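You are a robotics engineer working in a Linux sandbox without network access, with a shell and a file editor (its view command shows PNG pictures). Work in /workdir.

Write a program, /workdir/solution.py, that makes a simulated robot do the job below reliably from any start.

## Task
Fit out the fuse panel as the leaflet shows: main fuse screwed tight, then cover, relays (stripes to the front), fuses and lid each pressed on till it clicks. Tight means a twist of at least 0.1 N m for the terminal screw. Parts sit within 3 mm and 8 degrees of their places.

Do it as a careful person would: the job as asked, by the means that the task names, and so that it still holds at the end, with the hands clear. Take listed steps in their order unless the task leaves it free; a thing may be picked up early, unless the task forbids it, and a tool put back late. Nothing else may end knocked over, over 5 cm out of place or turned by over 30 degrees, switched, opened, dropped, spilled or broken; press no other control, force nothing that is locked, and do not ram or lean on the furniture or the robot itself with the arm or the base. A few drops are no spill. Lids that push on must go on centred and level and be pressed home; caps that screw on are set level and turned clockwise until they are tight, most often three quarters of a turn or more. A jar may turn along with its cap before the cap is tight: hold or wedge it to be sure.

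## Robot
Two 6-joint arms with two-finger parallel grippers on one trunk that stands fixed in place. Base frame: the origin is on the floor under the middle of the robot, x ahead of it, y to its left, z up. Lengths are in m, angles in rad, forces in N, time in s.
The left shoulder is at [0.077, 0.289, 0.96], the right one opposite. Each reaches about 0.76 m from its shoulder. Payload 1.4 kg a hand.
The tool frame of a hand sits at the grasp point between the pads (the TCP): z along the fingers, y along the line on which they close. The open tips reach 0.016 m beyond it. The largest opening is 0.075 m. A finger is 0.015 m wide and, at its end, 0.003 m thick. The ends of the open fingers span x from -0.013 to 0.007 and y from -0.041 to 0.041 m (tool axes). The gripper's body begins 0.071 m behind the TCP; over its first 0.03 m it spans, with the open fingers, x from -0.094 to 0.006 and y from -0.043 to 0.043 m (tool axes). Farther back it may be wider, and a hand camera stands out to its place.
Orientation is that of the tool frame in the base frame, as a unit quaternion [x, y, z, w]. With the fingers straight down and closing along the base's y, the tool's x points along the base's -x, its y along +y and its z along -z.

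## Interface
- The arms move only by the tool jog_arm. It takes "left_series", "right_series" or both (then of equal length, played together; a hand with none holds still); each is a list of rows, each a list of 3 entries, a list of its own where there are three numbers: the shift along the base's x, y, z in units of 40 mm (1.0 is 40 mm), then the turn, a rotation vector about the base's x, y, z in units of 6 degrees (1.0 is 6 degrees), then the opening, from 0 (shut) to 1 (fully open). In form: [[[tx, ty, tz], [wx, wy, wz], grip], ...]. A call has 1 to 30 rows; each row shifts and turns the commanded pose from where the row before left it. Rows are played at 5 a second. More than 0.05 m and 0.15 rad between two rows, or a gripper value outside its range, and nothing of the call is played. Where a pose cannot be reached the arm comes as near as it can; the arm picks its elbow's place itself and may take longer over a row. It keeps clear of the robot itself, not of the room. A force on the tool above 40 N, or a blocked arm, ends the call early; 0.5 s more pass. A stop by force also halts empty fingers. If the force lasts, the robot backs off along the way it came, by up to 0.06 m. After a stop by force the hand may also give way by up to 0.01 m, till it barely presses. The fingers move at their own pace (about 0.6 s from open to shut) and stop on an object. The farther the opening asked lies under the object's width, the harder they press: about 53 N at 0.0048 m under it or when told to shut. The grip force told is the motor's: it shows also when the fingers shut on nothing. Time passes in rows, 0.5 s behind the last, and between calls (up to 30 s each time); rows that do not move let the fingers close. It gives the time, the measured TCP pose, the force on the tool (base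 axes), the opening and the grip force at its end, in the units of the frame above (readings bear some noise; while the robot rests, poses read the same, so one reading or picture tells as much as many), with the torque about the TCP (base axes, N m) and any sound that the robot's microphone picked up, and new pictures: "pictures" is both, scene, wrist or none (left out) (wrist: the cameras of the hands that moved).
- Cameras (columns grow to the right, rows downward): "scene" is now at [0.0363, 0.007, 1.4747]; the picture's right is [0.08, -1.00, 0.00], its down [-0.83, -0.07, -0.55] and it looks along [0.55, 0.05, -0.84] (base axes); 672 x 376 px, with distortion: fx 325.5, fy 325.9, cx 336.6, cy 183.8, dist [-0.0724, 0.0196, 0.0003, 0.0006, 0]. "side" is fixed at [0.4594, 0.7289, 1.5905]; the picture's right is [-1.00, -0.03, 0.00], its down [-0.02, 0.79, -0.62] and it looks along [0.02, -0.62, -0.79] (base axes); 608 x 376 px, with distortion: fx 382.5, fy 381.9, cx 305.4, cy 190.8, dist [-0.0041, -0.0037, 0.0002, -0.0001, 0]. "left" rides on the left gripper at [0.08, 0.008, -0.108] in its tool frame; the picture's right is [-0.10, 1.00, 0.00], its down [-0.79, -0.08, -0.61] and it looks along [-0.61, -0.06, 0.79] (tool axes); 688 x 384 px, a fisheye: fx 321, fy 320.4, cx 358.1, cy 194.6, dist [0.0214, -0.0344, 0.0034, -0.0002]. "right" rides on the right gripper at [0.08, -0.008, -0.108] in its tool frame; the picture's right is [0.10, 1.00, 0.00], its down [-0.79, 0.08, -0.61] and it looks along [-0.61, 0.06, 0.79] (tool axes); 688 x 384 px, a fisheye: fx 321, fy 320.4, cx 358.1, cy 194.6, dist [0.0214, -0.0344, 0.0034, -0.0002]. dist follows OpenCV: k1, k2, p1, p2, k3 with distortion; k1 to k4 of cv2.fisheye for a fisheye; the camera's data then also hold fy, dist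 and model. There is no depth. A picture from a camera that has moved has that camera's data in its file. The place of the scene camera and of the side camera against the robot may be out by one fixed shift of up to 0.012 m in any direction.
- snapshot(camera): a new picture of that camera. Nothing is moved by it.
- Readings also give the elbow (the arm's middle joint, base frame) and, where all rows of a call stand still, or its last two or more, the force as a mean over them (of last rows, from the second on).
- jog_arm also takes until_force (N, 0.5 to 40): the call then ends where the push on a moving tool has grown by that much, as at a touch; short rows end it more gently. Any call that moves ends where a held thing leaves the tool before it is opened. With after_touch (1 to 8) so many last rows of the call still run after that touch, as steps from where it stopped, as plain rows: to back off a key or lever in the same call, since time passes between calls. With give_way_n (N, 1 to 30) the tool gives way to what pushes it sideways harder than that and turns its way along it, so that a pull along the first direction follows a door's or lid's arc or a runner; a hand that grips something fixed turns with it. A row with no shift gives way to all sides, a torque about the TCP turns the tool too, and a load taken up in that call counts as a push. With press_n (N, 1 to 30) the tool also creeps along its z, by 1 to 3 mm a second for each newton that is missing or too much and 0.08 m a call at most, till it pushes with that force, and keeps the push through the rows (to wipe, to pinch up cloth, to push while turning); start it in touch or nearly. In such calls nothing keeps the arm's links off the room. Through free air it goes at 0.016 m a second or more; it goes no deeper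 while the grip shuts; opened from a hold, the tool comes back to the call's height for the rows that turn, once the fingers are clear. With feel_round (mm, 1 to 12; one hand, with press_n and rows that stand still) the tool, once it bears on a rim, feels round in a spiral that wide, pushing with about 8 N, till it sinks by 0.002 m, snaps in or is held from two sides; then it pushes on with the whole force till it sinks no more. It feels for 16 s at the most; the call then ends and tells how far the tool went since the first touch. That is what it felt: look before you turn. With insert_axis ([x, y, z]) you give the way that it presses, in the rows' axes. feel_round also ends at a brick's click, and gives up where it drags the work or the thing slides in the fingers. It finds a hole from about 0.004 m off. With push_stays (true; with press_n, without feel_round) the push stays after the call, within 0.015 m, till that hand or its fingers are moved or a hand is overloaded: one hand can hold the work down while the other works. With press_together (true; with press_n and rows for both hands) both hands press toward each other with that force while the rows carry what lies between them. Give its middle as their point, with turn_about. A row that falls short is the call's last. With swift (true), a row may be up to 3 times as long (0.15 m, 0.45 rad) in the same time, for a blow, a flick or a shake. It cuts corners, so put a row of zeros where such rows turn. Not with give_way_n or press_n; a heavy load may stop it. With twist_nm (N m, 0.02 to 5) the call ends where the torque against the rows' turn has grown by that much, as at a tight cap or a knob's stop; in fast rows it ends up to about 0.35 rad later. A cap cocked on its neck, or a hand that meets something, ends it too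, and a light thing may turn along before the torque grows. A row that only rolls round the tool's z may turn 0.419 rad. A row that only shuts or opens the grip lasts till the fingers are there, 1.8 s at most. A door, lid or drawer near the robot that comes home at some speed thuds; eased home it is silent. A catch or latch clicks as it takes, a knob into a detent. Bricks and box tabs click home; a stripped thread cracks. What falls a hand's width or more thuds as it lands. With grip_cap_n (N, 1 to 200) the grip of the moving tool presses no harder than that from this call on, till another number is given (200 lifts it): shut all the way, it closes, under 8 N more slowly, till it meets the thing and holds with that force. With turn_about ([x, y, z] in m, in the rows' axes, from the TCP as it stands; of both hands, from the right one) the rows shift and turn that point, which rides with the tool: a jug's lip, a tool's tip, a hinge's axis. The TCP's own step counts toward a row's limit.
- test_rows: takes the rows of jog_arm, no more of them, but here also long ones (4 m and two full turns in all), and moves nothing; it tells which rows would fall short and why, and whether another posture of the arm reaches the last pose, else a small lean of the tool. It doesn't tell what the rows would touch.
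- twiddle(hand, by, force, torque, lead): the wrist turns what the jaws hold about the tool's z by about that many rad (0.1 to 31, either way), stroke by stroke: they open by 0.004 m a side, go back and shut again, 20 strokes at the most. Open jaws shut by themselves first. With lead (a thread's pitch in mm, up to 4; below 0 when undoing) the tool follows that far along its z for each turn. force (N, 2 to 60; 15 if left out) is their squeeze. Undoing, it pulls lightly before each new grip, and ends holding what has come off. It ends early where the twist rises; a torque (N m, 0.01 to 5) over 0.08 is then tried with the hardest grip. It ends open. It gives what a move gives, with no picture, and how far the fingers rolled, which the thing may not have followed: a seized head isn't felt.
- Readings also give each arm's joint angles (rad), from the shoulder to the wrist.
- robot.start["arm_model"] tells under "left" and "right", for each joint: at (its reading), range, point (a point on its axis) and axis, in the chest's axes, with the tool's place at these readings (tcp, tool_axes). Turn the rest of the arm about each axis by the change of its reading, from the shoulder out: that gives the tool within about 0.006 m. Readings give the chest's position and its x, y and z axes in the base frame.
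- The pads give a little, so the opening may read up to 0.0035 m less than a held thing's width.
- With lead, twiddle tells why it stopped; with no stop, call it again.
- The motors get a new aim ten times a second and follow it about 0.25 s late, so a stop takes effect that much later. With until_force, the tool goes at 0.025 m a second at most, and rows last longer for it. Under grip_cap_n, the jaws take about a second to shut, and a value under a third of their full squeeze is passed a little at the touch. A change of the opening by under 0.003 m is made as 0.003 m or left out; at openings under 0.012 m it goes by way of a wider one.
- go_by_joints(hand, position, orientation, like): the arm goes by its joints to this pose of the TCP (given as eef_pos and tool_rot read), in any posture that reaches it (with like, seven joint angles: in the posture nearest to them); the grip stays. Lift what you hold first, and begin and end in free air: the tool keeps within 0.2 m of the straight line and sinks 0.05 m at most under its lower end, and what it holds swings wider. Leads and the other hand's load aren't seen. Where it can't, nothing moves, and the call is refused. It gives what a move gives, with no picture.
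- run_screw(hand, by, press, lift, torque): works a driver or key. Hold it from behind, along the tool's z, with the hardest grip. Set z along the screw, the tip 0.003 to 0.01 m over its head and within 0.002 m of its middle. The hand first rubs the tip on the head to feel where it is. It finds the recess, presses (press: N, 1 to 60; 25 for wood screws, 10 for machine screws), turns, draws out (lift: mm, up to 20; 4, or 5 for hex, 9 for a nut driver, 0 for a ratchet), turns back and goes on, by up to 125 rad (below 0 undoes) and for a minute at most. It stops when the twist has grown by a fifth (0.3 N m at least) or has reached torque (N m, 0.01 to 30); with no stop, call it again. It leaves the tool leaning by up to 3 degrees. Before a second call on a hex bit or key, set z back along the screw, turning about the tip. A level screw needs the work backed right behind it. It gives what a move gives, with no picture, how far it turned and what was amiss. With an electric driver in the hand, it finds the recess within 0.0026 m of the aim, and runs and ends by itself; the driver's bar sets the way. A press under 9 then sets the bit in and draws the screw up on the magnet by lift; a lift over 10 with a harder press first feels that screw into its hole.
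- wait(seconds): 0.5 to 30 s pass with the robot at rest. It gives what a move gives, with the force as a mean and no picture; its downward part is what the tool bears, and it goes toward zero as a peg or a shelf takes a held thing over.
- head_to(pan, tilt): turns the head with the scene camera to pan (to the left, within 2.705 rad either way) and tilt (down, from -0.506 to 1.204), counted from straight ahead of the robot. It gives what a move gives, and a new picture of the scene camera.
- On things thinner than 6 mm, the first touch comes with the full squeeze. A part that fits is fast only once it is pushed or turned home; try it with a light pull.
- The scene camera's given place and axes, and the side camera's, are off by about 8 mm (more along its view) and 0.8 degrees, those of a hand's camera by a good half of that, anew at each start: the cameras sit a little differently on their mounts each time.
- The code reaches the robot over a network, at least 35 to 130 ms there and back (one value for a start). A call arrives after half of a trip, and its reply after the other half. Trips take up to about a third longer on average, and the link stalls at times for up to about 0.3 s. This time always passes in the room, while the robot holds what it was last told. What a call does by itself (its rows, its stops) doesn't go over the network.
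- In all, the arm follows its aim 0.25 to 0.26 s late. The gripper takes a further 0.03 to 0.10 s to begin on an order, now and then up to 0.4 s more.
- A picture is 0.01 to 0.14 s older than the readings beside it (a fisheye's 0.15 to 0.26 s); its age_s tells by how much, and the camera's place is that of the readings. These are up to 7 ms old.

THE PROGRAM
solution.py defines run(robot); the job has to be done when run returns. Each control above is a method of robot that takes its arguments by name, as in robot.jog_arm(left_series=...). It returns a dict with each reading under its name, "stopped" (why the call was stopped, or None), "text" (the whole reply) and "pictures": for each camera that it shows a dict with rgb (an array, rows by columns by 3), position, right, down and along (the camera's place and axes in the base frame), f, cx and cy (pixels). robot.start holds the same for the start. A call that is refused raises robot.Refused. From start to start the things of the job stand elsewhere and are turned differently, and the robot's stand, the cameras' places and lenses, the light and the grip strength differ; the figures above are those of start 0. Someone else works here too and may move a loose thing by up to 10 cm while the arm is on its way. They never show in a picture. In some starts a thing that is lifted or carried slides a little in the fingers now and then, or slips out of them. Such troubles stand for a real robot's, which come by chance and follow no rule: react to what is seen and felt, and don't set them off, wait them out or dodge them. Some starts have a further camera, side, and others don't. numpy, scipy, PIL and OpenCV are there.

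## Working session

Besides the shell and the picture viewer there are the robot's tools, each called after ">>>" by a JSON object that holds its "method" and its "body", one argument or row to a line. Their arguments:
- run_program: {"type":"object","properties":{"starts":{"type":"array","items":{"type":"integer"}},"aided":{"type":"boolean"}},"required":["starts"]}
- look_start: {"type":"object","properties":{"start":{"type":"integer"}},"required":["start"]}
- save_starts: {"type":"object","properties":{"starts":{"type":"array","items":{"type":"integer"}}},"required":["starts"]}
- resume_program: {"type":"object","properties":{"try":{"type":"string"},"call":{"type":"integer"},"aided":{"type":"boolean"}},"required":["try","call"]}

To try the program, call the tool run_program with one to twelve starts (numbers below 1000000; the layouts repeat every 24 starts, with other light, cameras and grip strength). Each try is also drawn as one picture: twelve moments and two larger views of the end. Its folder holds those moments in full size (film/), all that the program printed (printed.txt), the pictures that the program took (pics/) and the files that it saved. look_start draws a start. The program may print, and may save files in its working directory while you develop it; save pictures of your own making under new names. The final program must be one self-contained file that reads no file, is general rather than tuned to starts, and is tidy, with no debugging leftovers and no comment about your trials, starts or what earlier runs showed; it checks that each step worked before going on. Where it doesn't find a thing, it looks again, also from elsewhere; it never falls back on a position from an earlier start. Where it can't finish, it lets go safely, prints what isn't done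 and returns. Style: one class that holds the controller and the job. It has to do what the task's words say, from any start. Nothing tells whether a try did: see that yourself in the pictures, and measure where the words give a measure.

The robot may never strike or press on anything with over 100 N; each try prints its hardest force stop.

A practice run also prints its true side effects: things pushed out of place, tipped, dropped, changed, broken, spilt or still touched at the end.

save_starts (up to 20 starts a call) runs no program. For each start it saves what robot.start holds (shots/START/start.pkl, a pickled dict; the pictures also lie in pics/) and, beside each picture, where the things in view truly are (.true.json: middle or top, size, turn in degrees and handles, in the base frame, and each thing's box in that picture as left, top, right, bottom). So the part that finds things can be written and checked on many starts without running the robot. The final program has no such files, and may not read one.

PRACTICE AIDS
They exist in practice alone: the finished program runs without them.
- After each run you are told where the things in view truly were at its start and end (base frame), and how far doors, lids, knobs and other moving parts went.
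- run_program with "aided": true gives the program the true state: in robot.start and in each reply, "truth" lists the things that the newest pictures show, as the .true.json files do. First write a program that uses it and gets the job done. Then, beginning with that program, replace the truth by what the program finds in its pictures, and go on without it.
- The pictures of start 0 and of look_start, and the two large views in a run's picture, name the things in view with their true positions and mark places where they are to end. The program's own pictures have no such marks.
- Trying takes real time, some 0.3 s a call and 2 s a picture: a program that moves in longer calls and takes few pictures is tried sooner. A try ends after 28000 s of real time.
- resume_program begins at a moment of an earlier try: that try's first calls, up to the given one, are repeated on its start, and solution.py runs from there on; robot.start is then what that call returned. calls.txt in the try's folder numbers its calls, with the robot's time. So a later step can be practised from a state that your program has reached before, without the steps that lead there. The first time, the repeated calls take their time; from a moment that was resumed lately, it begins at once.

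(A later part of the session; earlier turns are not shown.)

```bash
cd /workdir && cp solution.py tmp/solution_debug_071.py && cp -r dev tmp/dev_bak_0511 && python build.py solution.py && python -c "import solution; print('ok')" && (python -m pyflakes solution.py 2>/dev/null || echo "no pyflakes") ; sed -n 1,420p solution.py
```

```text
2143 lines
ok
no pyflakes
"""Fits out a fuse panel: main fuse and its two screws, cover, four relays, eight fuses and the lid.

The scene camera finds the things roughly. The hands' cameras then fit edge models to them, which also
teaches how far each arm truly lies from its readings. Every step is checked, and tried again if need be.
"""
import contextlib
import itertools
from functools import partial
from types import SimpleNamespace

import cv2
import numpy as np
from scipy.optimize import linear_sum_assignment
from scipy.spatial import ConvexHull
from scipy.spatial.transform import Rotation

MM = 1e-3
DEG = np.pi / 180
TABLE = 0.740
SIDE = {"right": 1, "left": -1}


# ---------------------------------------------------------------- rigid motions
def turn(vector):
    return cv2.Rodrigues(np.asarray(vector, float))[0]


def frame(position=(0, 0, 0), rotation=None):
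    pose = np.eye(4)
    pose[:3, 3] = position
    if rotation is not None:
        pose[:3, :3] = rotation
    return pose


def flat(x=0.0, y=0.0, z=0.0, yaw=0.0):
    return frame((x, y, z), turn((0, 0, yaw)))


def inverse(pose):
    return frame(-pose[:3, :3].T @ pose[:3, 3], pose[:3, :3].T)


def carry(pose, points):
    return np.asarray(points, float) @ pose[:3, :3].T + pose[:3, 3]


def yaw_of(pose):
    return np.arctan2(pose[1, 0] - pose[0, 1], pose[0, 0] + pose[1, 1])


def wrap(angle, period=2 * np.pi):
    return (angle + period / 2) % period - period / 2


def nudged(pose, step):
    """The pose shifted by step[:3] and turned about its own origin by step[3:], in base axes."""
    return frame(pose[:3, 3] + step[:3], turn(step[3:]) @ pose[:3, :3])


def gap(start, end):
    """The step that nudges start into end."""
    rotation = Rotation.from_matrix(end[:3, :3] @ start[:3, :3].T).as_rotvec()
    return np.r_[end[:3, 3] - start[:3, 3], rotation]


def lever(origin, point):
    """Turns a nudge about origin into the same motion as a nudge about point."""
    matrix = np.eye(6)
    matrix[:3, 3:] = np.cross(np.eye(3), point - origin).T
    return matrix


def spread(shift, angle, axes=np.eye(3)):
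    """The covariance of a nudge, from its sizes in mm and degrees along the given axes."""
    both = np.kron(np.eye(2), axes)
    return both @ np.diag(np.r_[np.ones(3) * shift * MM, np.ones(3) * angle * DEG] ** 2) @ both.T


def raised(pose, height):
    return flat(z=height) @ pose


def backed(tool, distance):
    """A tool pose drawn back upward, square to the line on which the fingers close."""
    up = np.array([0, 0, 1]) - tool[2, 1] * tool[:3, 1]
    return frame(distance * up / np.linalg.norm(up)) @ tool


CUBE_TURNS = np.array([frame(rotation=rotation) for rotation in Rotation.create_group("O").as_matrix().round()])


def rest_for(up):
    """How a box lies on one of its faces so that its direction up is nearest to upward."""
    return max(CUBE_TURNS, key=lambda rest: rest[2, :3] @ up + 1e-3 * np.trace(rest))


def leaning(position, yaw=0.0, tilt=0.0):
    """A tool pose with a level closing line whose fingers lean by tilt toward the heading yaw."""
    return frame(position, turn((0, 0, yaw)) @ turn((0, np.pi - tilt, 0)))


# ---------------------------------------------------------------- the arm
UPPER_ARM, FOREARM, FOREARM_BEND, LEAST_BEND, WRIST = 0.264, 0.25224, 0.2402, 0.27, 0.0739
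SHOULDER_OUT, TCP_IN_WRIST = 0.02, np.array([0.0442, 0.0, 0.1664])
JOINT_LOW = np.array([-2.5, -1.5, 0.42, -1.45, 0.1, -2.0])
JOINT_HIGH = np.array([2.9, 2.0, 3.0, 1.45, 3.04, 2.0])
STIFFNESS = np.array([300.0, 330.0, 300.0, 22.0, 18.0, 18.0])


def arm_base(hand):
    return np.array([0.06, -0.3 * SIDE[hand], 0.96])


def arm_chain(hand, q):
    """The tool pose, and a point and the axis of each of the six joints."""
    side = SIDE[hand]
    swing = turn((0, 0, side * q[0]))
    pitches = np.array([q[1], q[1] + q[2] - FOREARM_BEND, q[1] + q[2] + q[3]])
    links = np.c_[np.sin(pitches), np.zeros(3), np.cos(pitches)] * [[UPPER_ARM], [FOREARM], [WRIST]]
    points = np.cumsum(np.vstack([(0, 0, 0), (SHOULDER_OUT, 0, 0), links, (0, 0, 0)]), axis=0)
    points = points @ swing.T + arm_base(hand)
    wrist = swing @ turn((0, pitches[2], 0))
    tool = wrist @ turn((side * (q[4] - np.pi / 2), 0, 0)) @ turn((0, 0, side * q[5]))
    axes = np.array([(0, 0, side), *[swing[:, 1]] * 3, side * wrist[:, 0], side * tool[:, 2]])
    return frame(points[5] + tool @ TCP_IN_WRIST, tool), points, axes


def arm_joints(hand, pose):
    """The joint angles for a tool pose. Beyond the arm's reach the elbow's angle falls under its limit."""
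    side = SIDE[hand]
    wrist = pose[:3, 3] - pose[:3, :3] @ TCP_IN_WRIST - arm_base(hand)
    swing = np.arctan2(wrist[1], wrist[0])
    tool = turn((0, 0, -swing)) @ pose[:3, :3]
    pitch = np.arctan2(tool[0, 2], tool[2, 2]) % (2 * np.pi)
    out = np.hypot(wrist[0], wrist[1]) - SHOULDER_OUT - WRIST * np.sin(pitch)
    up = wrist[2] - WRIST * np.cos(pitch)
    cosine = (out ** 2 + up ** 2 - UPPER_ARM ** 2 - FOREARM ** 2) / (2 * UPPER_ARM * FOREARM)
    bend = np.arccos(np.clip(cosine, -1, 1)) - max(cosine - 1, 0)
    shoulder = np.arctan2(out, up) - np.arctan2(FOREARM * np.sin(bend), UPPER_ARM + FOREARM * np.cos(bend))
    elbow = bend + FOREARM_BEND
    return np.array([side * swing, shoulder, elbow, pitch - shoulder - elbow,
                     np.pi / 2 - side * np.arcsin(np.clip(tool[1, 2], -1, 1)),
                     side * np.arctan2(tool[1, 0], tool[1, 1])])


def joint_margin(hand, pose):
    """How far, in rad, the joint that is nearest to its limit is from it; each 5 mm of reach to spare count as 0.1 rad."""
    q = arm_joints(hand, pose)
    bend = q[2] - FOREARM_BEND
    spare = UPPER_ARM * FOREARM / (UPPER_ARM + FOREARM) * (np.cos(LEAST_BEND) - np.cos(max(bend, 0)) + min(bend, 0))
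    return min((q - JOINT_LOW).min(), (JOINT_HIGH - q).min(), 20 * spare)


def pushing(hand, read, point, force):
    """The aim at which the soft arm, held at the pose read, pushes on point (in the tool's axes) with force."""
    q = arm_joints(hand, read)
    pose, points, axes = arm_chain(hand, q)
    torques = (axes * np.cross(carry(pose, point) - points, force)).sum(1)
    return arm_chain(hand, q + torques / STIFFNESS)[0] @ inverse(pose) @ read


def gravity_torques(pose, points, axes):
    centres = np.array([(points[1] + points[2]) / 2, (points[2] + points[3]) / 2, (points[3] + points[4]) / 2,
                        points[4], points[5] + 0.07 * pose[:3, 2]])
    masses = np.triu(np.tile([1.4, 1.0, 0.45, 0.4, 0.7], (6, 1)), -1)
    levers = masses @ centres - masses.sum(1)[:, None] * points
    return 9.81 * (levers[:, 0] * axes[:, 1] - levers[:, 1] * axes[:, 0])


# What may be amiss between an arm's readings and its true pose: the shift and turn of its foot,
# the zero of each joint, and the sag of each joint per N m.
ARM_DOUBT = np.r_[[15 * MM] * 3, 0.3 * DEG, 0.3 * DEG, 1.0 * DEG,
                  np.array([1.0, 1.0, 1.0, 2.5, 2.0, 1.5]) * DEG, 1e-6, 0.001, 0.002, 0.008, 0.02, 1e-6]
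ARM_GUESS = np.r_[np.zeros(12), 0, 0.0005, 0.0005, 0.008, 0.02, 0]


def true_tool(hand, read, errors):
    q = arm_joints(hand, read)
    pose, points, axes = arm_chain(hand, q)
    bent = arm_chain(hand, q + errors[6:12] + errors[12:18] * gravity_torques(pose, points, axes))[0]
    foot = frame(arm_base(hand))
    return nudged(foot, errors[:6]) @ inverse(foot) @ bent @ inverse(pose) @ read


# ---------------------------------------------------------------- cameras
def make_view(picture, gains=1.0):
    axes = np.array([picture["right"], picture["down"], picture["along"]], float).T
    left, _, right = np.linalg.svd(axes)
    return SimpleNamespace(rgb=np.float32(picture["rgb"] * gains), pose=frame(picture["position"], left @ right),
                           focal=np.array([picture["f"], picture["fy"]]), dist=np.array(picture["dist"], float),
                           centre=np.array([picture["cx"], picture["cy"]]), fisheye=picture["model"] == "fisheye",
                           blockers=[], shade=np.zeros(picture["rgb"].shape[:2], np.float32))


def project(view, points):
    local = (points - view.pose[:3, 3]) @ view.pose[:3, :3]
    k = view.dist
    radius = np.hypot(local[..., 0], local[..., 1]) + 1e-12
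    if view.fisheye:
        angle = np.minimum(np.arctan2(radius, local[..., 2]), 1.5)
        square = angle ** 2
        scale = angle * (1 + square * (k[0] + square * (k[1] + square * (k[2] + square * k[3])))) / radius
    else:
        tangent = np.minimum(radius / np.maximum(local[..., 2], 1e-6), 2.0)
        square = tangent ** 2
        scale = tangent * (1 + square * (k[0] + square * (k[1] + square * k[4]))) / radius
    return local[..., :2] * scale[..., None] * view.focal + view.centre


def shade(view, points):
    """Marks what the hull of points covers in the picture as not to be searched."""
    middles = (points[:, None] + points[None]).reshape(-1, 3) / 2
    cv2.fillConvexPoly(view.shade, cv2.convexHull(np.round(project(view, middles)).astype(np.int32)), 1.0)


def cast(view, points, level):
    """The outline, in mm, that points cast from the camera on a level plane."""
    rays = points - view.pose[:3, 3]
    return cv2.convexHull(np.float32((points - rays * (points[:, 2:] - level) / rays[:, 2:])[:, :2] / MM))


def middle_of(outline):
    moments = cv2.moments(outline)
    return np.array([moments["m10"], moments["m01"]]) / moments["m00"] * MM


def overlap(first, second):
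    shared = cv2.intersectConvexConvex(first, second)[0]
    return shared / (cv2.contourArea(first) + cv2.contourArea(second) - shared)


def in_picture(view, pixels, border=4):
    size = np.array(view.rgb.shape[1::-1])
    inside = np.all((pixels > border) & (pixels < size - 1 - border), axis=-1)
    if view.fisheye:
        inside &= np.linalg.norm((pixels - view.centre) / view.focal, axis=-1) < 0.98
    return inside


def sample(image, pixels):
    pixels = pixels.astype(np.float32)
    return cv2.remap(image, pixels[..., 0], pixels[..., 1], cv2.INTER_LINEAR, borderMode=cv2.BORDER_REPLICATE)


# ---------------------------------------------------------------- models made of boxes
def box(x, y, z):
    """Corner to corner, from ranges in mm; a single number is a width about zero."""
    return np.array([(-v / 2, v / 2) if np.isscalar(v) else v for v in (x, y, z)], float).T * MM


def table_grid(middle, span, cell):
    return np.stack(np.meshgrid(*(middle[k] + np.arange(-span[k], span[k], cell) for k in (0, 1)), TABLE), axis=-1)[:, :, 0]


def lattice(corners, count=2):
    return np.array(np.meshgrid(*np.linspace(*corners, count).T)).reshape(3, -1).T


def solid(pose, corners):
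    """A box as the planes [normal, offset] that bound it."""
    normals = np.vstack([-pose[:3, :3].T, pose[:3, :3].T])
    return np.c_[normals, np.r_[-corners[0], corners[1]] + normals @ pose[:3, 3]]


def hidden(eye, points, solids, slack=0.6 * MM):
    """Which points lie behind one of the convex solids, seen from eye."""
    rays = points - eye
    end = 1 - slack / np.linalg.norm(rays, axis=1)
    covered = np.zeros(len(points), bool)
    for planes in solids:
        speed = rays @ planes[:, :3].T
        when = (planes[:, 3] - planes[:, :3] @ eye) / np.where(np.abs(speed) < 1e-12, 1e-12, speed)
        enter = np.where(speed < 0, when, 0).max(1)
        leave = np.where(speed >= 0, when, np.inf).min(1)
        covered |= (enter < leave) & (enter < end)
    return covered


def line_marks(start, end, inward=(0, 0, 0), step=2 * MM, trim=0.8 * MM):
    """Rows of [point, tangent, direction to the darker side or zeros] along an edge."""
    length = np.linalg.norm(end - start)
    tangent = (end - start) / length
    count = int(np.clip((length - 2 * trim) / step, 1, 24))
    along = trim + (np.arange(count) + 0.5) / count * (length - 2 * trim)
    return np.c_[start + along[:, None] * tangent, np.tile(np.r_[tangent, inward], (count, 1))]


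def box_marks(corners, foot=True):
    marks = []
    for axis in range(3):
        for first in (0, 1):
            for second in (0, 1):
                start = corners[0].copy()
                start[(axis + 1) % 3] = corners[first, (axis + 1) % 3]
                start[(axis + 2) % 3] = corners[second, (axis + 2) % 3]
                end = start.copy()
                end[axis] = corners[1, axis]
                if foot or end[2] > corners[0, 2]:
                    marks.append(line_marks(start, end))
    return np.vstack(marks)


def patch_marks(corners, dark=1):
    """The rim of a level rectangle that is darker (or, with -1, lighter) than what is round it."""
    (x0, y0, _), (x1, y1, z) = corners
    rim = np.array([(x0, y0, z), (x1, y0, z), (x1, y1, z), (x0, y1, z)])
    inward = dark * np.array([(0, 1, 0), (-1, 0, 0), (0, -1, 0), (1, 0, 0)])
    return np.vstack([line_marks(rim[i], rim[(i + 1) % 4], inward[i], trim=0.5 * MM) for i in range(4)])


def ring_marks(x, y, z, radius, dark=1, count=12):
    angles = np.arange(count) * 2 * np.pi / count
    out = np.c_[np.cos(angles), np.sin(angles), np.zeros(count)]
    return np.c_[(np.array([x, y, z]) + radius * out) * MM, np.cross((0, 0, 1), out), -dark * out]


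def painted(colour, corners, counts=(4, 2, 2), weight=1.0, inset=1.2 * MM):
    """Spots (colour, point, weight) spread through a box."""
    inset = np.minimum(inset, (corners[1] - corners[0]) / 2)
    lines = [np.linspace(high, low, n) for low, high, n in zip(corners[0] + inset, corners[1] - inset, counts)]
    points = np.stack(np.meshgrid(*lines), axis=-1).reshape(-1, 3)
    return [(colour, point, weight / len(points)) for point in points]


ROUND = 90


def round_marks(profile, power, oblong=1.0):
    """Marks all over a body whose section is a rounded rectangle; profile holds rows of height and width in mm."""
    heights = np.arange(profile[0][0], profile[-1][0], 1.5)
    angles = np.arange(ROUND) * 2 * np.pi / ROUND
    section = np.c_[np.cos(angles), np.sin(angles)]
    section *= (oblong, 1) / np.linalg.norm(section, power, axis=1)[:, None]
    across = np.interp(heights, *np.transpose(profile))[:, None, None] / 2 * section
    points = np.dstack([across, np.repeat(heights[:, None], len(angles), 1)]) * MM
    up, around = np.gradient(points, axis=0), np.roll(points, -1, 1) - np.roll(points, 1, 1)
    return np.dstack([points, *(v / np.linalg.norm(v, axis=2)[..., None] for v in (up, np.cross(up, around), around))])


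def model(boxes=(), marks=(), plain=(), spots=(), shell=(), contour=np.zeros((0, 9))):
    """Boxes whose edges show, further marks, boxes that only hide things, spots of colour,
    boxes that only fill space, and marks that show only where they lie on the outline."""
    rows = [box_marks(corners) for corners in boxes] + list(marks)
    return SimpleNamespace(marks=np.vstack(rows + [np.zeros((0, 9))]), contour=contour, spots=list(spots),
                           boxes=[(np.eye(4), corners) for corners in (*boxes, *plain)],
                           bulk=[(np.eye(4), corners) for corners in (*boxes, *plain, *shell)])


def joined(*placed):
    """One model from (pose, model) pairs."""
    whole = model(spots=[(colour, carry(pose, point), weight) for pose, part in placed for colour, point, weight in part.spots])
    for pose, part in placed:
        for key in ("marks", "contour"):
            rows = (getattr(part, key).reshape(-1, 3) @ pose[:3, :3].T).reshape(-1, 9) + np.r_[pose[:3, 3], np.zeros(6)]
            setattr(whole, key, np.vstack([getattr(whole, key), rows]))
        for key in ("boxes", "bulk"):
            getattr(whole, key).extend((pose @ inner, corners) for inner, corners in getattr(part, key))
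    return whole


def solids_of(part, pose, shrink=0.0):
    return [solid(pose @ inner, corners + [[shrink], [-shrink]]) for inner, corners in part.boxes]


def visible_marks(view, part, pose, blockers=()):
    rings = part.contour.reshape(-1, ROUND, 9)
    facing = ((rings[..., :3] - carry(inverse(pose), view.pose[:3, 3])) * rings[..., 6:]).sum(2) > 0
    marks = np.vstack([part.marks, rings[facing != np.roll(facing, 1, 1)] * np.repeat([1, 1, 0], 3)])
    points = carry(pose, marks[:, :3])
    shown = in_picture(view, project(view, points))
    solids = solids_of(part, pose, 0.1 * MM) + list(view.blockers) + list(blockers)
    shown[shown] = ~hidden(view.pose[:3, 3], points[shown], solids)
    return marks[shown]


def edge_profiles(view, marks, pose, reach):
    """Across each mark: how plainly it should show, its normal in the picture, and how much like an edge each half pixel is."""
    points = carry(pose, marks[:, :3])
    pixels = project(view, points)
    along = project(view, points + 1e-4 * marks[:, 3:6] @ pose[:3, :3].T) - pixels
    along /= np.linalg.norm(along, axis=1)[:, None] + 1e-12
    normals = along[:, ::-1] * [1, -1]
    darker = ((project(view, points + MM * marks[:, 6:] @ pose[:3, :3].T) - pixels) * normals).sum(1)
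    offsets = np.arange(-2 * reach - 2, 2 * reach + 3) / 2
    line = pixels[:, None] + offsets[:, None] * normals[:, None]
    colours = sum(sample(view.rgb, line + shift * along[:, None]) for shift in (-1.2, 0, 1.2)) / 3
    change = (colours[:, 4:] - colours[:, :-4]) / (0.5 * (colours[:, 4:] + colours[:, :-4]).mean(2)[..., None] + 25)
    strength = np.where(darker[:, None] == 0, np.sqrt((change ** 2).mean(2)),
                        np.maximum(-np.sign(darker)[:, None] * change.mean(2), 0))
    return np.where(darker == 0, 1, np.minimum(darker ** 2, 1)), normals, offsets[2:-2], strength


def pixel_slopes(view, marks, pose, normals):
    """How each mark moves along its normal with each of the six components of a nudge."""
    points = carry(pose, marks[:, :3])
    pixels = project(view, points)
    slopes = np.stack([((project(view, points + 1e-5 * axis) - pixels) * normals).sum(1) / 1e-5
                       for axis in np.eye(3)], axis=1)
    return np.c_[slopes, np.cross(points - pose[:3, 3], slopes)]


NARROW, WIDE = (5, 4, 3, 2, 2), (12, 9, 6, 4, 3, 2, 2)


def fit_edges(view, part, prior, doubt, blockers=(), start=None, reaches=NARROW):
    """The pose near prior (doubt: its 6 x 6 covariance) at which the model's edges lie on the picture's."""
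    pose = prior if start is None else start
    stiffness = np.linalg.inv(doubt)
    result = SimpleNamespace(pose=pose, match=0.0, count=0, information=np.zeros((6, 6)))
    for reach in reaches:
        marks = visible_marks(view, part, pose, blockers)
        if len(marks) < 6:
            return result
        plain, normals, offsets, strength = edge_profiles(view, marks, pose, reach)
        peaks = (strength[:, 1:-1] >= strength[:, :-2]) & (strength[:, 1:-1] > strength[:, 2:])
        liking = peaks * np.sqrt(strength[:, 1:-1]) * np.exp(-0.5 * (offsets[1:-1] / (0.8 * reach)) ** 2)
        best, rows = liking.argmax(1) + 1, np.arange(len(marks))
        before, top, after = (strength[rows, best + k] for k in (-1, 0, 1))
        found = offsets[best] + 0.25 * (before - after) / np.minimum(before - 2 * top + after, -1e-9)
```

```bash
cd /workdir && cat tmp/replay_built.py; ls runs | tail -8
```

```text
"""Feeds the built file with the recorded replies of a run, and compares the calls it makes."""
import sys, pickle, glob, json, importlib.util, numpy as np, time
from PIL import Image
run,start,path=sys.argv[1],sys.argv[2],sys.argv[3]
D=glob.glob(f'/workdir/runs/{run}*')[0]
R=[]
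with open(D+'/replies.pkl','rb') as f:
    while True:
        try: R.append(pickle.load(f))
        except EOFError: break
spec=importlib.util.spec_from_file_location('built',path); B=importlib.util.module_from_spec(spec); spec.loader.exec_module(B)
scenes=sorted(glob.glob(D+'/pics/*_scene.png'))[1:]
def flatn(x):
    if isinstance(x,(list,tuple)): return [z for y in x for z in flatn(y)]
    return [x]
class Stop(BaseException): pass
class Robot:
    Refused=Exception
    def __init__(s): s.start=pickle.load(open(f'/workdir/shots/{start}/start.pkl','rb')); s.i=0; s.worst=0
    def call(s,k,kw):
        n,k0,kw0,r=R[s.i]; s.i+=1
        if k!=k0 or kw.keys()!=kw0.keys(): print('DIFFERENT',n,k,k0,kw.keys(),kw0.keys()); raise Stop
        for key in kw:
            a,b=flatn(kw[key]),flatn(kw0[key])
            if len(a)!=len(b): print('LENGTH',n,key); raise Stop
            if not isinstance(a[0],str):
                d=np.abs(np.array(a,float)-np.array(b,float)).max()
                if d>s.worst*1.5+1e-4: print(n,key,'diff',d)
                s.worst=max(s.worst,d)
        r=dict(r); r['pictures']={}
        try: r['pictures']=pickle.load(open(f'{D}/v/{n:04d}.pkl','rb'))[1]['pictures']
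        except FileNotFoundError: pass
        if k=='head_to':
            p=scenes.pop(0); r['pictures']={'scene':dict(json.load(open(p[:-3]+'json')),rgb=np.array(Image.open(p).convert('RGB')))}
        return r
    def jog_arm(s,**kw): return s.call('jog_arm',kw)
    def head_to(s,**kw): return s.call('head_to',kw)
sys.path.insert(0,'/workdir/dev')
r=Robot()
try: B.run(r)
except Stop: pass
print('calls',r.i,'of',len(R),'worst',r.worst,'cpu',time.process_time())
070_start76
070_start77
070_start78
070_start79
071_start80
071_start81
071_start82
071_start83
```

```bash
cd /workdir && sed -n 420,745p solution.py
```

```text
        found = offsets[best] + 0.25 * (before - after) / np.minimum(before - 2 * top + after, -1e-9)
        trust = peaks.any(1) * np.clip((top - 0.03) / 0.12, 0, 1)
        slopes = pixel_slopes(view, marks, pose, normals)
        step, off_prior = np.zeros(6), gap(pose, prior)
        for width in (reach, reach / 2, reach / 4, reach / 4):
            weights = trust / (1 + ((found - slopes @ step) / width) ** 2) ** 2
            information = slopes.T @ (slopes * weights[:, None])
            step = np.linalg.solve(information + stiffness, slopes.T @ (weights * found) + stiffness @ off_prior)
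        pose = nudged(pose, step)
        agree = (trust > 0.15) & (np.abs(found - slopes @ step) < 0.8)
        result = SimpleNamespace(pose=pose, match=agree @ plain / (plain.sum() + 1e-9), count=int(agree.sum()), information=information)
    return result


def merit(fit):
    return fit.count * fit.match


def levelled(pose, height):
    return flat(*pose[:2, 3], height, yaw_of(pose))


# Edges that run side by side can hold a fit a few millimetres off; these hops shake it free.
HOPS = 2 * [flat(x * MM, y * MM, 0, yaw * DEG) for x, y, yaw in ((5, 0, 0), (-5, 0, 0), (0, 5, 0), (0, -5, 0), (0, 0, 7), (0, 0, -7))]


# ---------------------------------------------------------------- finding things by colour
# Hue and its width in degrees, then the ranges of saturation and brightness, all against the table's colour.
COLOURS = {
    "red": (31, 13, 0.35, 9, 0.15, 9), "orange": (57, 11, 0.45, 9, 0.2, 9), "yellow": (80, 12, 0.25, 9, 0.2, 9),
    "green": (148, 35, 0.2, 9, 0.1, 9), "blue": (-102, 20, 0.25, 9, 0.15, 9), "purple": (-52, 28, 0.18, 9, 0.15, 9),
    "brown": (42, 20, 0.09, 0.7, 0.1, 0.85), "wood": (59, 22, 0.08, 0.42, 0.45, 9),
    "white": (-105, 60, 0.035, 0.22, 0.9, 9), "grey": (-105, 35, 0.07, 0.28, 0.75, 9),
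    "slate": (-105, 45, 0.05, 0.3, 0.12, 0.72), "dark": (0, 1e4, -1, 0.45, 0.01, 0.66),
    "pale": (-105, 60, 0.025, 0.28, 0.6, 9), "black": (0, 1e4, -1, 0.45, 0.01, 0.36), "cocoa": (42, 12, 0.12, 0.5, 0.1, 1.1),
    "tint": (-120, 80, 0.008, 0.075, 0.6, 1.15), "table": (0, 1e4, -1, 0.04, 0.75, 1.35),
}


BEIGE = np.array([165.0, 152.0, 127.0])


def table_samples(view, middle, span):
    pixels = project(view, table_grid(middle, span, 0.01))
    return sample(view.rgb, pixels)[in_picture(view, pixels)] + 1


def white_balance(view):
    """The gains that take a camera's colour cast off the table, which has the commonest beige in the picture."""
    ratios = table_samples(view, (0.5, 0), (0.15, 0.45)) / BEIGE
    casts = np.log(ratios / ratios.mean(1)[:, None])
    casts = casts[(np.abs(casts).max(1) < 0.3) & (ratios.mean(1) > 0.35)]
    if len(casts) < 100:
        return 1.0
    alike = np.linalg.norm(casts[:, None] - casts, axis=2) < 0.03
    return np.exp(-np.median(casts[alike[alike.sum(1).argmax()]], axis=0))


def table_colour(view):
    colours = table_samples(view, (0.6, 0), (0.3, 0.55))
    green, blue = colours[:, 1] / colours[:, 0], colours[:, 2] / colours[:, 0]
    beige = (colours[:, 0] > 70) & (green > 0.83) & (green < 1.06) & (blue / green > 0.72) & (blue / green < 0.93)
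    return np.median(colours[beige], axis=0) if beige.sum() > 20 else BEIGE


def likeness(view, colour, rgb=None):
    """How well, from 0 to 1, each pixel of the picture (or each of the given colours) has the named colour."""
    ratio = ((view.rgb if rgb is None else rgb) + 2) / table_colour(view).astype(np.float32)
    red, green, blue = np.moveaxis(ratio, -1, 0) / ratio.sum(-1)
    across, up = 1.5 * (red - green), 0.866 * (red + green - 2 * blue)
    hue, width, low, high, dim, bright = COLOURS[colour]
    strength, light = np.hypot(across, up), ratio.max(-1)
    inside = np.minimum.reduce([(strength - low) / (0.4 * abs(low)), (high - strength) / (0.4 * high),
                                (light - dim) / (0.3 * dim), (bright - light) / (0.3 * bright)])
    return np.clip(inside + 0.5, 0, 1) * np.exp(-(wrap(np.arctan2(up, across) / DEG - hue, 360) / width) ** 4)


def search(view, part, around, span, yaws, cell):
    """The level pose within span of around at which the part's spots meet their colours best, and how well."""
    radius = int(max(np.hypot(*point[:2]) for _, point, _ in part.spots) / cell) + 1
    steps = (np.ones(2) * span / cell).astype(int)
    xs, ys = (around[k, 3] + cell * np.arange(-n - radius, n + radius + 1) for k, n in enumerate(steps))
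    spots = [(colour, round(point[2] + around[2, 3], 3), point, weight) for colour, point, weight in part.spots]
    images = {colour: likeness(view, colour).astype(np.float32) for colour in {spot[0] for spot in spots}}
    maps = {}
    for height in {spot[1] for spot in spots}:
        grid = np.stack(np.meshgrid(xs, ys, height, indexing="ij"), axis=-1)[:, :, 0]
        pixels = project(view, grid)
        seen = in_picture(view, pixels) & (sample(view.shade, pixels) < 0.5)
        for colour in {spot[0] for spot in spots if spot[1] == height}:
            maps[colour, height] = np.where(seen, sample(images[colour], pixels), np.float32(0.3))
    best, pose = -1.0, around
    for yaw in yaws:
        score, rotation = np.zeros(2 * steps + 1, np.float32), turn((0, 0, yaw))
        for colour, height, point, weight in spots:
            i, j = radius + np.round(rotation[:2] @ point / cell).astype(int)
            score += np.float32(weight) * maps[colour, height][i:i + score.shape[0], j:j + score.shape[1]]
        score = cv2.GaussianBlur(score, (0, 0), 0.8)
        if score.max() > best:
            i, j = np.unravel_index(score.argmax(), score.shape)
            best, pose = score.max(), flat(xs[radius + i], ys[radius + j], around[2, 3], yaw)
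    return pose, best / sum(spot[3] for spot in spots)


# ---------------------------------------------------------------- the hand
FULL_OPENING = 75 * MM
FINGER_PROFILE = [(16, -6, 2.7), (-11, -33, 7.4), (-45, -67, 21.5), (-60, -82, 25.0)]  # z, far x, thickness


def finger_corners(opening, side, levels):
    return np.array([(x, side * (opening / MM / 2 + y), z) for z, far, thick in levels
                     for x in (6, far) for y in (0, thick)]) * MM


def finger_model(opening):
    """The outline of the fingers as the hand's camera sees it."""
    marks = []
    for side in (1, -1):
        tip, knee, shoulder, inner, heel, back = (
            np.array([x, side * (opening / MM / 2 + y), z]) * MM for x, y, z in
            ((6, 2.64, 16), (6, 7.35, -10.95), (6, 21.5, -45), (6, 0, 16), (-6, 0, 16), (-46, 1.75, -30)))
        marks += [line_marks(tip, knee, (0, -side, 0), 1.5 * MM, 1.5 * MM),
                  line_marks(knee, shoulder, (0, -side, 0), trim=1.5 * MM),
                  line_marks(heel, back, (0, side, 0), trim=2 * MM),
                  line_marks(inner, heel, (0, side, 0), 1.5 * MM, 1.5 * MM),
                  line_marks(inner, tip, (0, 0, -1), 0.6 * MM, 0.5 * MM)]
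    return model(marks=marks)


def hand_hulls(opening):
    """The corners of the convex pieces that make up the fingers and the gripper's body."""
    fingers = [finger_corners(opening, side, FINGER_PROFILE[k:k + 2]) for side in (1, -1) for k in range(3)]
    return fingers + [np.array([(x, y, z) for x in (-94, 10) for y in (-62, 62) for z in (-101, -57)]) * MM]


def hull_solid(points, grown=0.0):
    planes = np.unique(ConvexHull(points).equations.round(6), axis=0)
    return np.c_[planes[:, :3], grown - planes[:, 3]]


def hand_points(opening, load=None):
    """Points all over the fingers, the gripper, the wrist, the camera and any load, and the room that each of them wants."""
    points = []
    for z in (17.3, 15, 12, 9, 6, 2, -3, -11, -22, -34, -45, -60):
        far, thick = (np.interp(-z, [-row[0] for row in FINGER_PROFILE], [row[k] for row in FINGER_PROFILE]) for k in (1, 2))
        points += [(x, side * (opening / MM / 2 + y), z) for side in (1, -1) for x in np.linspace(far, 6, 6)
                   for y in (0, thick)]
    points += [(x, y, z) for x in np.linspace(-94, 10, 5) for y in np.linspace(-62, 62, 6) for z in (-60, -100)]
    points += [(-44 + 46 * np.cos(a), 46 * np.sin(a), z) for a in np.arange(8) * np.pi / 4 for z in (-135, -170, -205)]
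    points += [(x, y, z) for x, z in ((102, -122), (94, -111), (86, -100), (68, -112), (88, -134)) for y in (-18, 0, 18)]
    points += [(x, 0, -120) for x in (20, 35, 50, 65)]
    points = np.array(points) * MM
    extra = carry(load.at, box_points(load.model)) if load else np.zeros((0, 3))
    return np.vstack([points, extra]), np.r_[np.clip((-points[:, 2] - 10 * MM) * 0.08, 0, 7 * MM), np.zeros(len(extra))]


def box_points(part):
    return np.array([carry(inner, point) for inner, corners in part.bulk
                     for _, point, _ in painted(None, corners, np.ceil((corners[1] - corners[0]) / 0.02).astype(int) + 1, inset=0)])


def distances(points, boxes):
    """How far each point is from the table and the nearest of the (pose, corners) boxes; below zero inside."""
    poses, corners = (np.array(column) for column in zip(*boxes))
    local = np.einsum("bpi,bij->bpj", points - poses[:, None, :3, 3], poses[:, :3, :3])
    outside = np.maximum(corners[:, None, 0] - local, local - corners[:, None, 1])
    away = np.linalg.norm(np.maximum(outside, 0), axis=2) + np.minimum(outside.max(2), 0)
    return np.minimum(away.min(0), points[:, 2] - TABLE)


def least_heights(points, room, boxes):
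    """How high each point has to be to keep its room over the table and over the (pose, corners) boxes."""
    heights = np.zeros(points.shape[:-1]) + TABLE + room
    for pose, corners in boxes:
        into = inverse(levelled(pose, 0))
        hull, local = carry(into @ pose, lattice(corners)), carry(into, points)
        spare = room ** 2 - sum((local[..., k] - local[..., k].clip(hull[:, k].min(), hull[:, k].max())) ** 2 for k in (0, 1))
        heights = np.maximum(heights, (spare > 0) * (hull[:, 2].max() + np.sqrt(np.abs(spare))))
    return heights


def straight(start, end, step=0.03, angle=0.12):
    change = gap(start, end)
    count = int(max(np.linalg.norm(change[:3]) / step, np.linalg.norm(change[3:]) / angle)) + 1
    return [nudged(start, change * k / count) for k in range(1, count + 1)]


def within_limits(hand, pose):
    return np.clip(arm_joints(hand, pose), JOINT_LOW + 0.03, JOINT_HIGH - 0.03)


def between(hand, start, end, count):
    """The poses from start to end at which all joints have turned by so many even steps."""
    return [arm_chain(hand, q)[0] for q in np.linspace(within_limits(hand, start), within_limits(hand, end), count + 1)]


def swept(hand, start, end):
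    """The poses, a row apart, on the way along which all joints turn evenly."""
    for count in range(1, 200):
        poses = between(hand, start, end, count)
        steps = np.array([gap(a, b) for a, b in zip(poses, poses[1:])])
        if np.linalg.norm(steps[:, :3], axis=1).max() < 0.036 and np.linalg.norm(steps[:, 3:], axis=1).max() < 0.125:
            return poses[1:]


# ---------------------------------------------------------------- the things of the job (sizes in mm)
PLATE = TABLE + 30 * MM
BLADES = [box((x - 3.7, x + 3.7), 0.8, (-12.5, 0)) for x in (8.2, -8.2)]
PINS = [box((x - a, x + a), (y - b, y + b), (-11, 0.5)) for x, y, a, b in ((7.9, 0, 0.4, 3.1), (-8, 0, 3.1, 0.4), (0, 8.4, 3.1, 0.4), (0, -8.4, 3.1, 0.4))]


def panel_model():
    marks = [patch_marks(box((x + dx - 4.1, x + dx + 4.1), (y - 0.9, y + 0.9), 0))
             for y in (112, 81, 50, 19) for x in (24, -24) for dx in (8.2, -8.2)]
    marks += [patch_marks(box((x + dx - a, x + dx + a), (y + dy - b, y + dy + b), 0))
              for y in (-24, -70) for x in (24, -24)
              for dx, dy, a, b in ((7.9, 0, 0.9, 3.3), (-8, 0, 3.3, 0.9), (0, 8.4, 3.3, 0.9), (0, -8.4, 3.3, 0.9))]
    posts = [box(x, (-123.8, -102.1), (0, 14.3)) for x in ((15.9, 36.8), (-36.8, -15.9))]
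    for side in (1, -1):
        rim = np.array([(side * x, y, 17.1) for x, y in ((16, -123.8), (36.9, -123.8), (36.9, -102.1), (16, -102.1))]) * MM
        marks += [line_marks(start, end) for start, end in zip(rim, rim[1:])]
    rims = [box(sorted(side * np.array(x)), y, (14.4, 17)) for side in (1, -1) for x, y in
            (((15.9, 36.8), (-123.8, -121.4)), ((15.9, 36.8), (-104.5, -102.1)), ((34.4, 36.8), (-123.8, -102.1)))]
    spots = painted("grey", box(100, (-98, 132), 0), (4, 9, 1), 2) + painted("dark", box(115, 279, (-9, -9)), (2, 9, 1))
    spots += painted("dark", box(90, 279, (-9, -9)), (4, 2, 1))
    spots += [spot for post in posts for spot in painted("yellow", post, (2, 2, 2), 0.5, 4 * MM)]
    return model([box(117.4, 281.2, (-28.1, -8.4)), *posts], marks + [patch_marks(box(104, 268, 0), -1)],
                 [box(104, 268, (-8.4, 0)), *rims], spots)


def rack_model(length):
    top = box(99.5, length - 10, (12, 25.6))
    return model([box(109.8, length, (2.3, 12)), top],
                 spots=painted("wood", top, (2, 6, 1), 1, 2 * MM) + painted("wood", top, (5, 2, 1), 1, 2 * MM))


def fuse_model(colour):
    return model([box(27.2, 7.6, (0.2, 18.4)), box(28.8, 8.7, (18.4, 21.3))], plain=BLADES,
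                 spots=painted(colour, box(27.2, 7.6, (1, 21.8)), (3, 2, 2), 0.5))


def relay_model(colour):
    body = box(27.5, 27.5, (1.3, 25.5))
    return model([body], [patch_marks(box((-11.8, -7.4), 23.2, (26, 26)))], PINS,
                 painted(colour, box((-6, 13), 26, (26, 26)), (3, 3, 1)))


def main_fuse_model():
    body = box(27.8, 18.6, (-3.8, 10.5))
    return model([body, box((13.9, 34), 16.2, (0, 1)), box((-34, -13.9), 16.2, (0, 1))],
                 [ring_marks(x, 0, 1, 3.3, 0) for x in (25.5, -25.5)], spots=painted("purple", box(27.8, 18.6, (1, 10.5)), (4, 3, 2), 2))


def tray_model():
    board = box((-46.2, 42.8), (-81.2, 28), (2.9, 12.2))
    rests = [box(x, 27.3, (12.2, 19.2)) for x in ((15.9, 24.1), (-24.1, -15.9))]
    return model([board, box((-39.8, 40.7), (-71.8, -44), (12.2, 18.3)), *rests],
                 spots=painted("wood", board, (2, 6, 1), 1, 2 * MM) + painted("wood", board, (5, 2, 1), 1, 2 * MM))


def screw_model():
    return model(plain=[box(9, 9, (0, 4.5)), box(5, 5, (-11.5, 0))])


def cover_model():
    body = box(81, 28.8, (0, 29.3))
    return model([body], spots=painted("red", body, (6, 3, 2)))


def lid_model():
    handle = box(12.3, 69.4, (46.3, 63.9))
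    spots = painted("slate", box(12.3, 69.4, (60, 60)), (2, 6, 1), 2) + painted("tint", box(0, 110, (60, 60)), (1, 2, 1))
    spots += painted("tint", box(90, 240, (46, 46)), (4, 6, 1)) + painted("table", box(170, 330, (25, 25)), (2, 5, 1))
    return model([handle], [box_marks(box(111, 275, (0, 46.3)))], spots=spots, shell=[box(111, 275, (0, 46.3))])


def stand_model():
    return model([box(49.3, 49.3, (-1.6, 38.9))], [ring_marks(0, 0, 40, 4.5, count=16)], spots=painted("dark", box(36, 36, (5, 36)), (3, 3, 2)))


def driver_model():
    handle = round_marks(((43, 23), (45.5, 26.5), (48, 26.5), (51.3, 23.4), (55, 23.9), (59, 26.7), (63.8, 30.1), (68.6, 31.2),
                          (74.4, 31.8), (86.5, 32.2), (89, 30.7), (91.8, 24.6), (94.5, 12)), 2.7, 1.085)
    shaft = round_marks(((1.5, 3.4), (4, 5.9), (40, 5.9)), 2)
    seams = [np.c_[ring[:, :3], ring[:, 9:], np.tile((0, 0, -1), (len(ring), 1))] for ring in (handle[29], shaft[9, ::4])]
    cores = [box(24, 24, (63, 91)), box(30, 13, (66, 89)), box(13, 30, (66, 89)), box(18, 18, (43, 63)), box(4.1, 4.1, (4, 43))]
    return model(marks=seams, plain=cores, shell=[box(32, 32, (43, 95)), box(2, 2, (0, 4))],
                 contour=np.vstack([*handle, *shaft])[:, :9], spots=painted("red", box(16, 16, (92, 92)), (3, 3, 1), 2))


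def leaflet_model():
    sheet = joined((frame(rotation=turn((0, 22 * DEG, 0))), model(plain=[box((0, 60), 440, (0, 340))])))
    sheet.spots = painted("white", box((5, 5), 410, 0), (1, 12, 1)) + painted("table", box((-12, -12), 410, 0), (1, 12, 1))
    sheet.spots += painted("white", box((20, 70), 415, 0), (3, 2, 1), 0.5) + painted("table", box((0, 50), 480, 0), (3, 2, 1), 0.5)
    return sheet


def fallen_model(body, extra, closing, sides, skin=None):
    """For a part that has fallen: the box of its coloured body, further edges that tell its sides apart, the axes along
    which the fingers can shut on it, the axes that point up where a quarter turn in the fingers can right it,
    and points all over the body where it is not a box."""
    size, middle = body[1] - body[0], frame(body.mean(0))
    grasps = [(middle @ side @ frame(rotation=turn((0, pitch * DEG, 0))) @ flat(x, 0, past - 16 * MM), abs(side[:3, 1] @ size), past)
              for side in CUBE_TURNS if abs(side[:3, 1]).argmax() in closing for pitch in np.arange(-45, 45, 2.5)
              for x, past in np.array([(0, 11), (0, 7), (0, 3), (-3, 0), (0, -1.5)]) * MM if past < size.min() / 2]
    return SimpleNamespace(
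        body=body, middle=body.mean(0), skin=lattice(body, 3) if skin is None else skin, extra=extra,
        grasps=[np.array(column) for column in zip(*grasps)],
        twins=[middle @ side @ inverse(middle) for side in CUBE_TURNS if np.allclose(abs(side[:3, :3]) @ size, size, atol=2 * MM)],
        sides=[rest_for(sign * np.eye(3)[axis]) for axis in sides for sign in (1, -1)])


FALLEN = {
    "fuse": fallen_model(box(28, 8.4, (0, 21.5)), model(BLADES), (0, 1), (1, 0)),
    "relay": fallen_model(box(27.5, 27.5, (0, 26)), model(PINS), (0, 1), (0, 1)),
    "cover": fallen_model(box(81, 28.8, (0, 29.3)), model(marks=[patch_marks(box(77, 24.8, 0))]), (1, 2), (0,)),
    "main": fallen_model(box(27.8, 18.6, (-3.8, 10.5)), model(), (1,), ()),
    "driver": fallen_model(box(33.4, 32, (43, 94)), model(), (0, 1), (0, 1), driver_model().contour[:35 * ROUND:37, :3]),
}


CAMERA_MOUNT = {"right": frame((0.0800, -0.0077, -0.1070), turn((-0.534, -0.484, 1.4157))),
                "left": frame((0.0800, 0.0078, -0.1060), turn((-0.496, -0.547, 1.6020)))}
JITTER = spread(0.8, 0.17)
HEAD_POSES = ((0.0, 0.95), (0.12, 0.88), (-0.12, 1.02))
FUSE_RACK = (("orange", "green", "orange", "yellow"), ("yellow", "blue", "green", "red"))
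```

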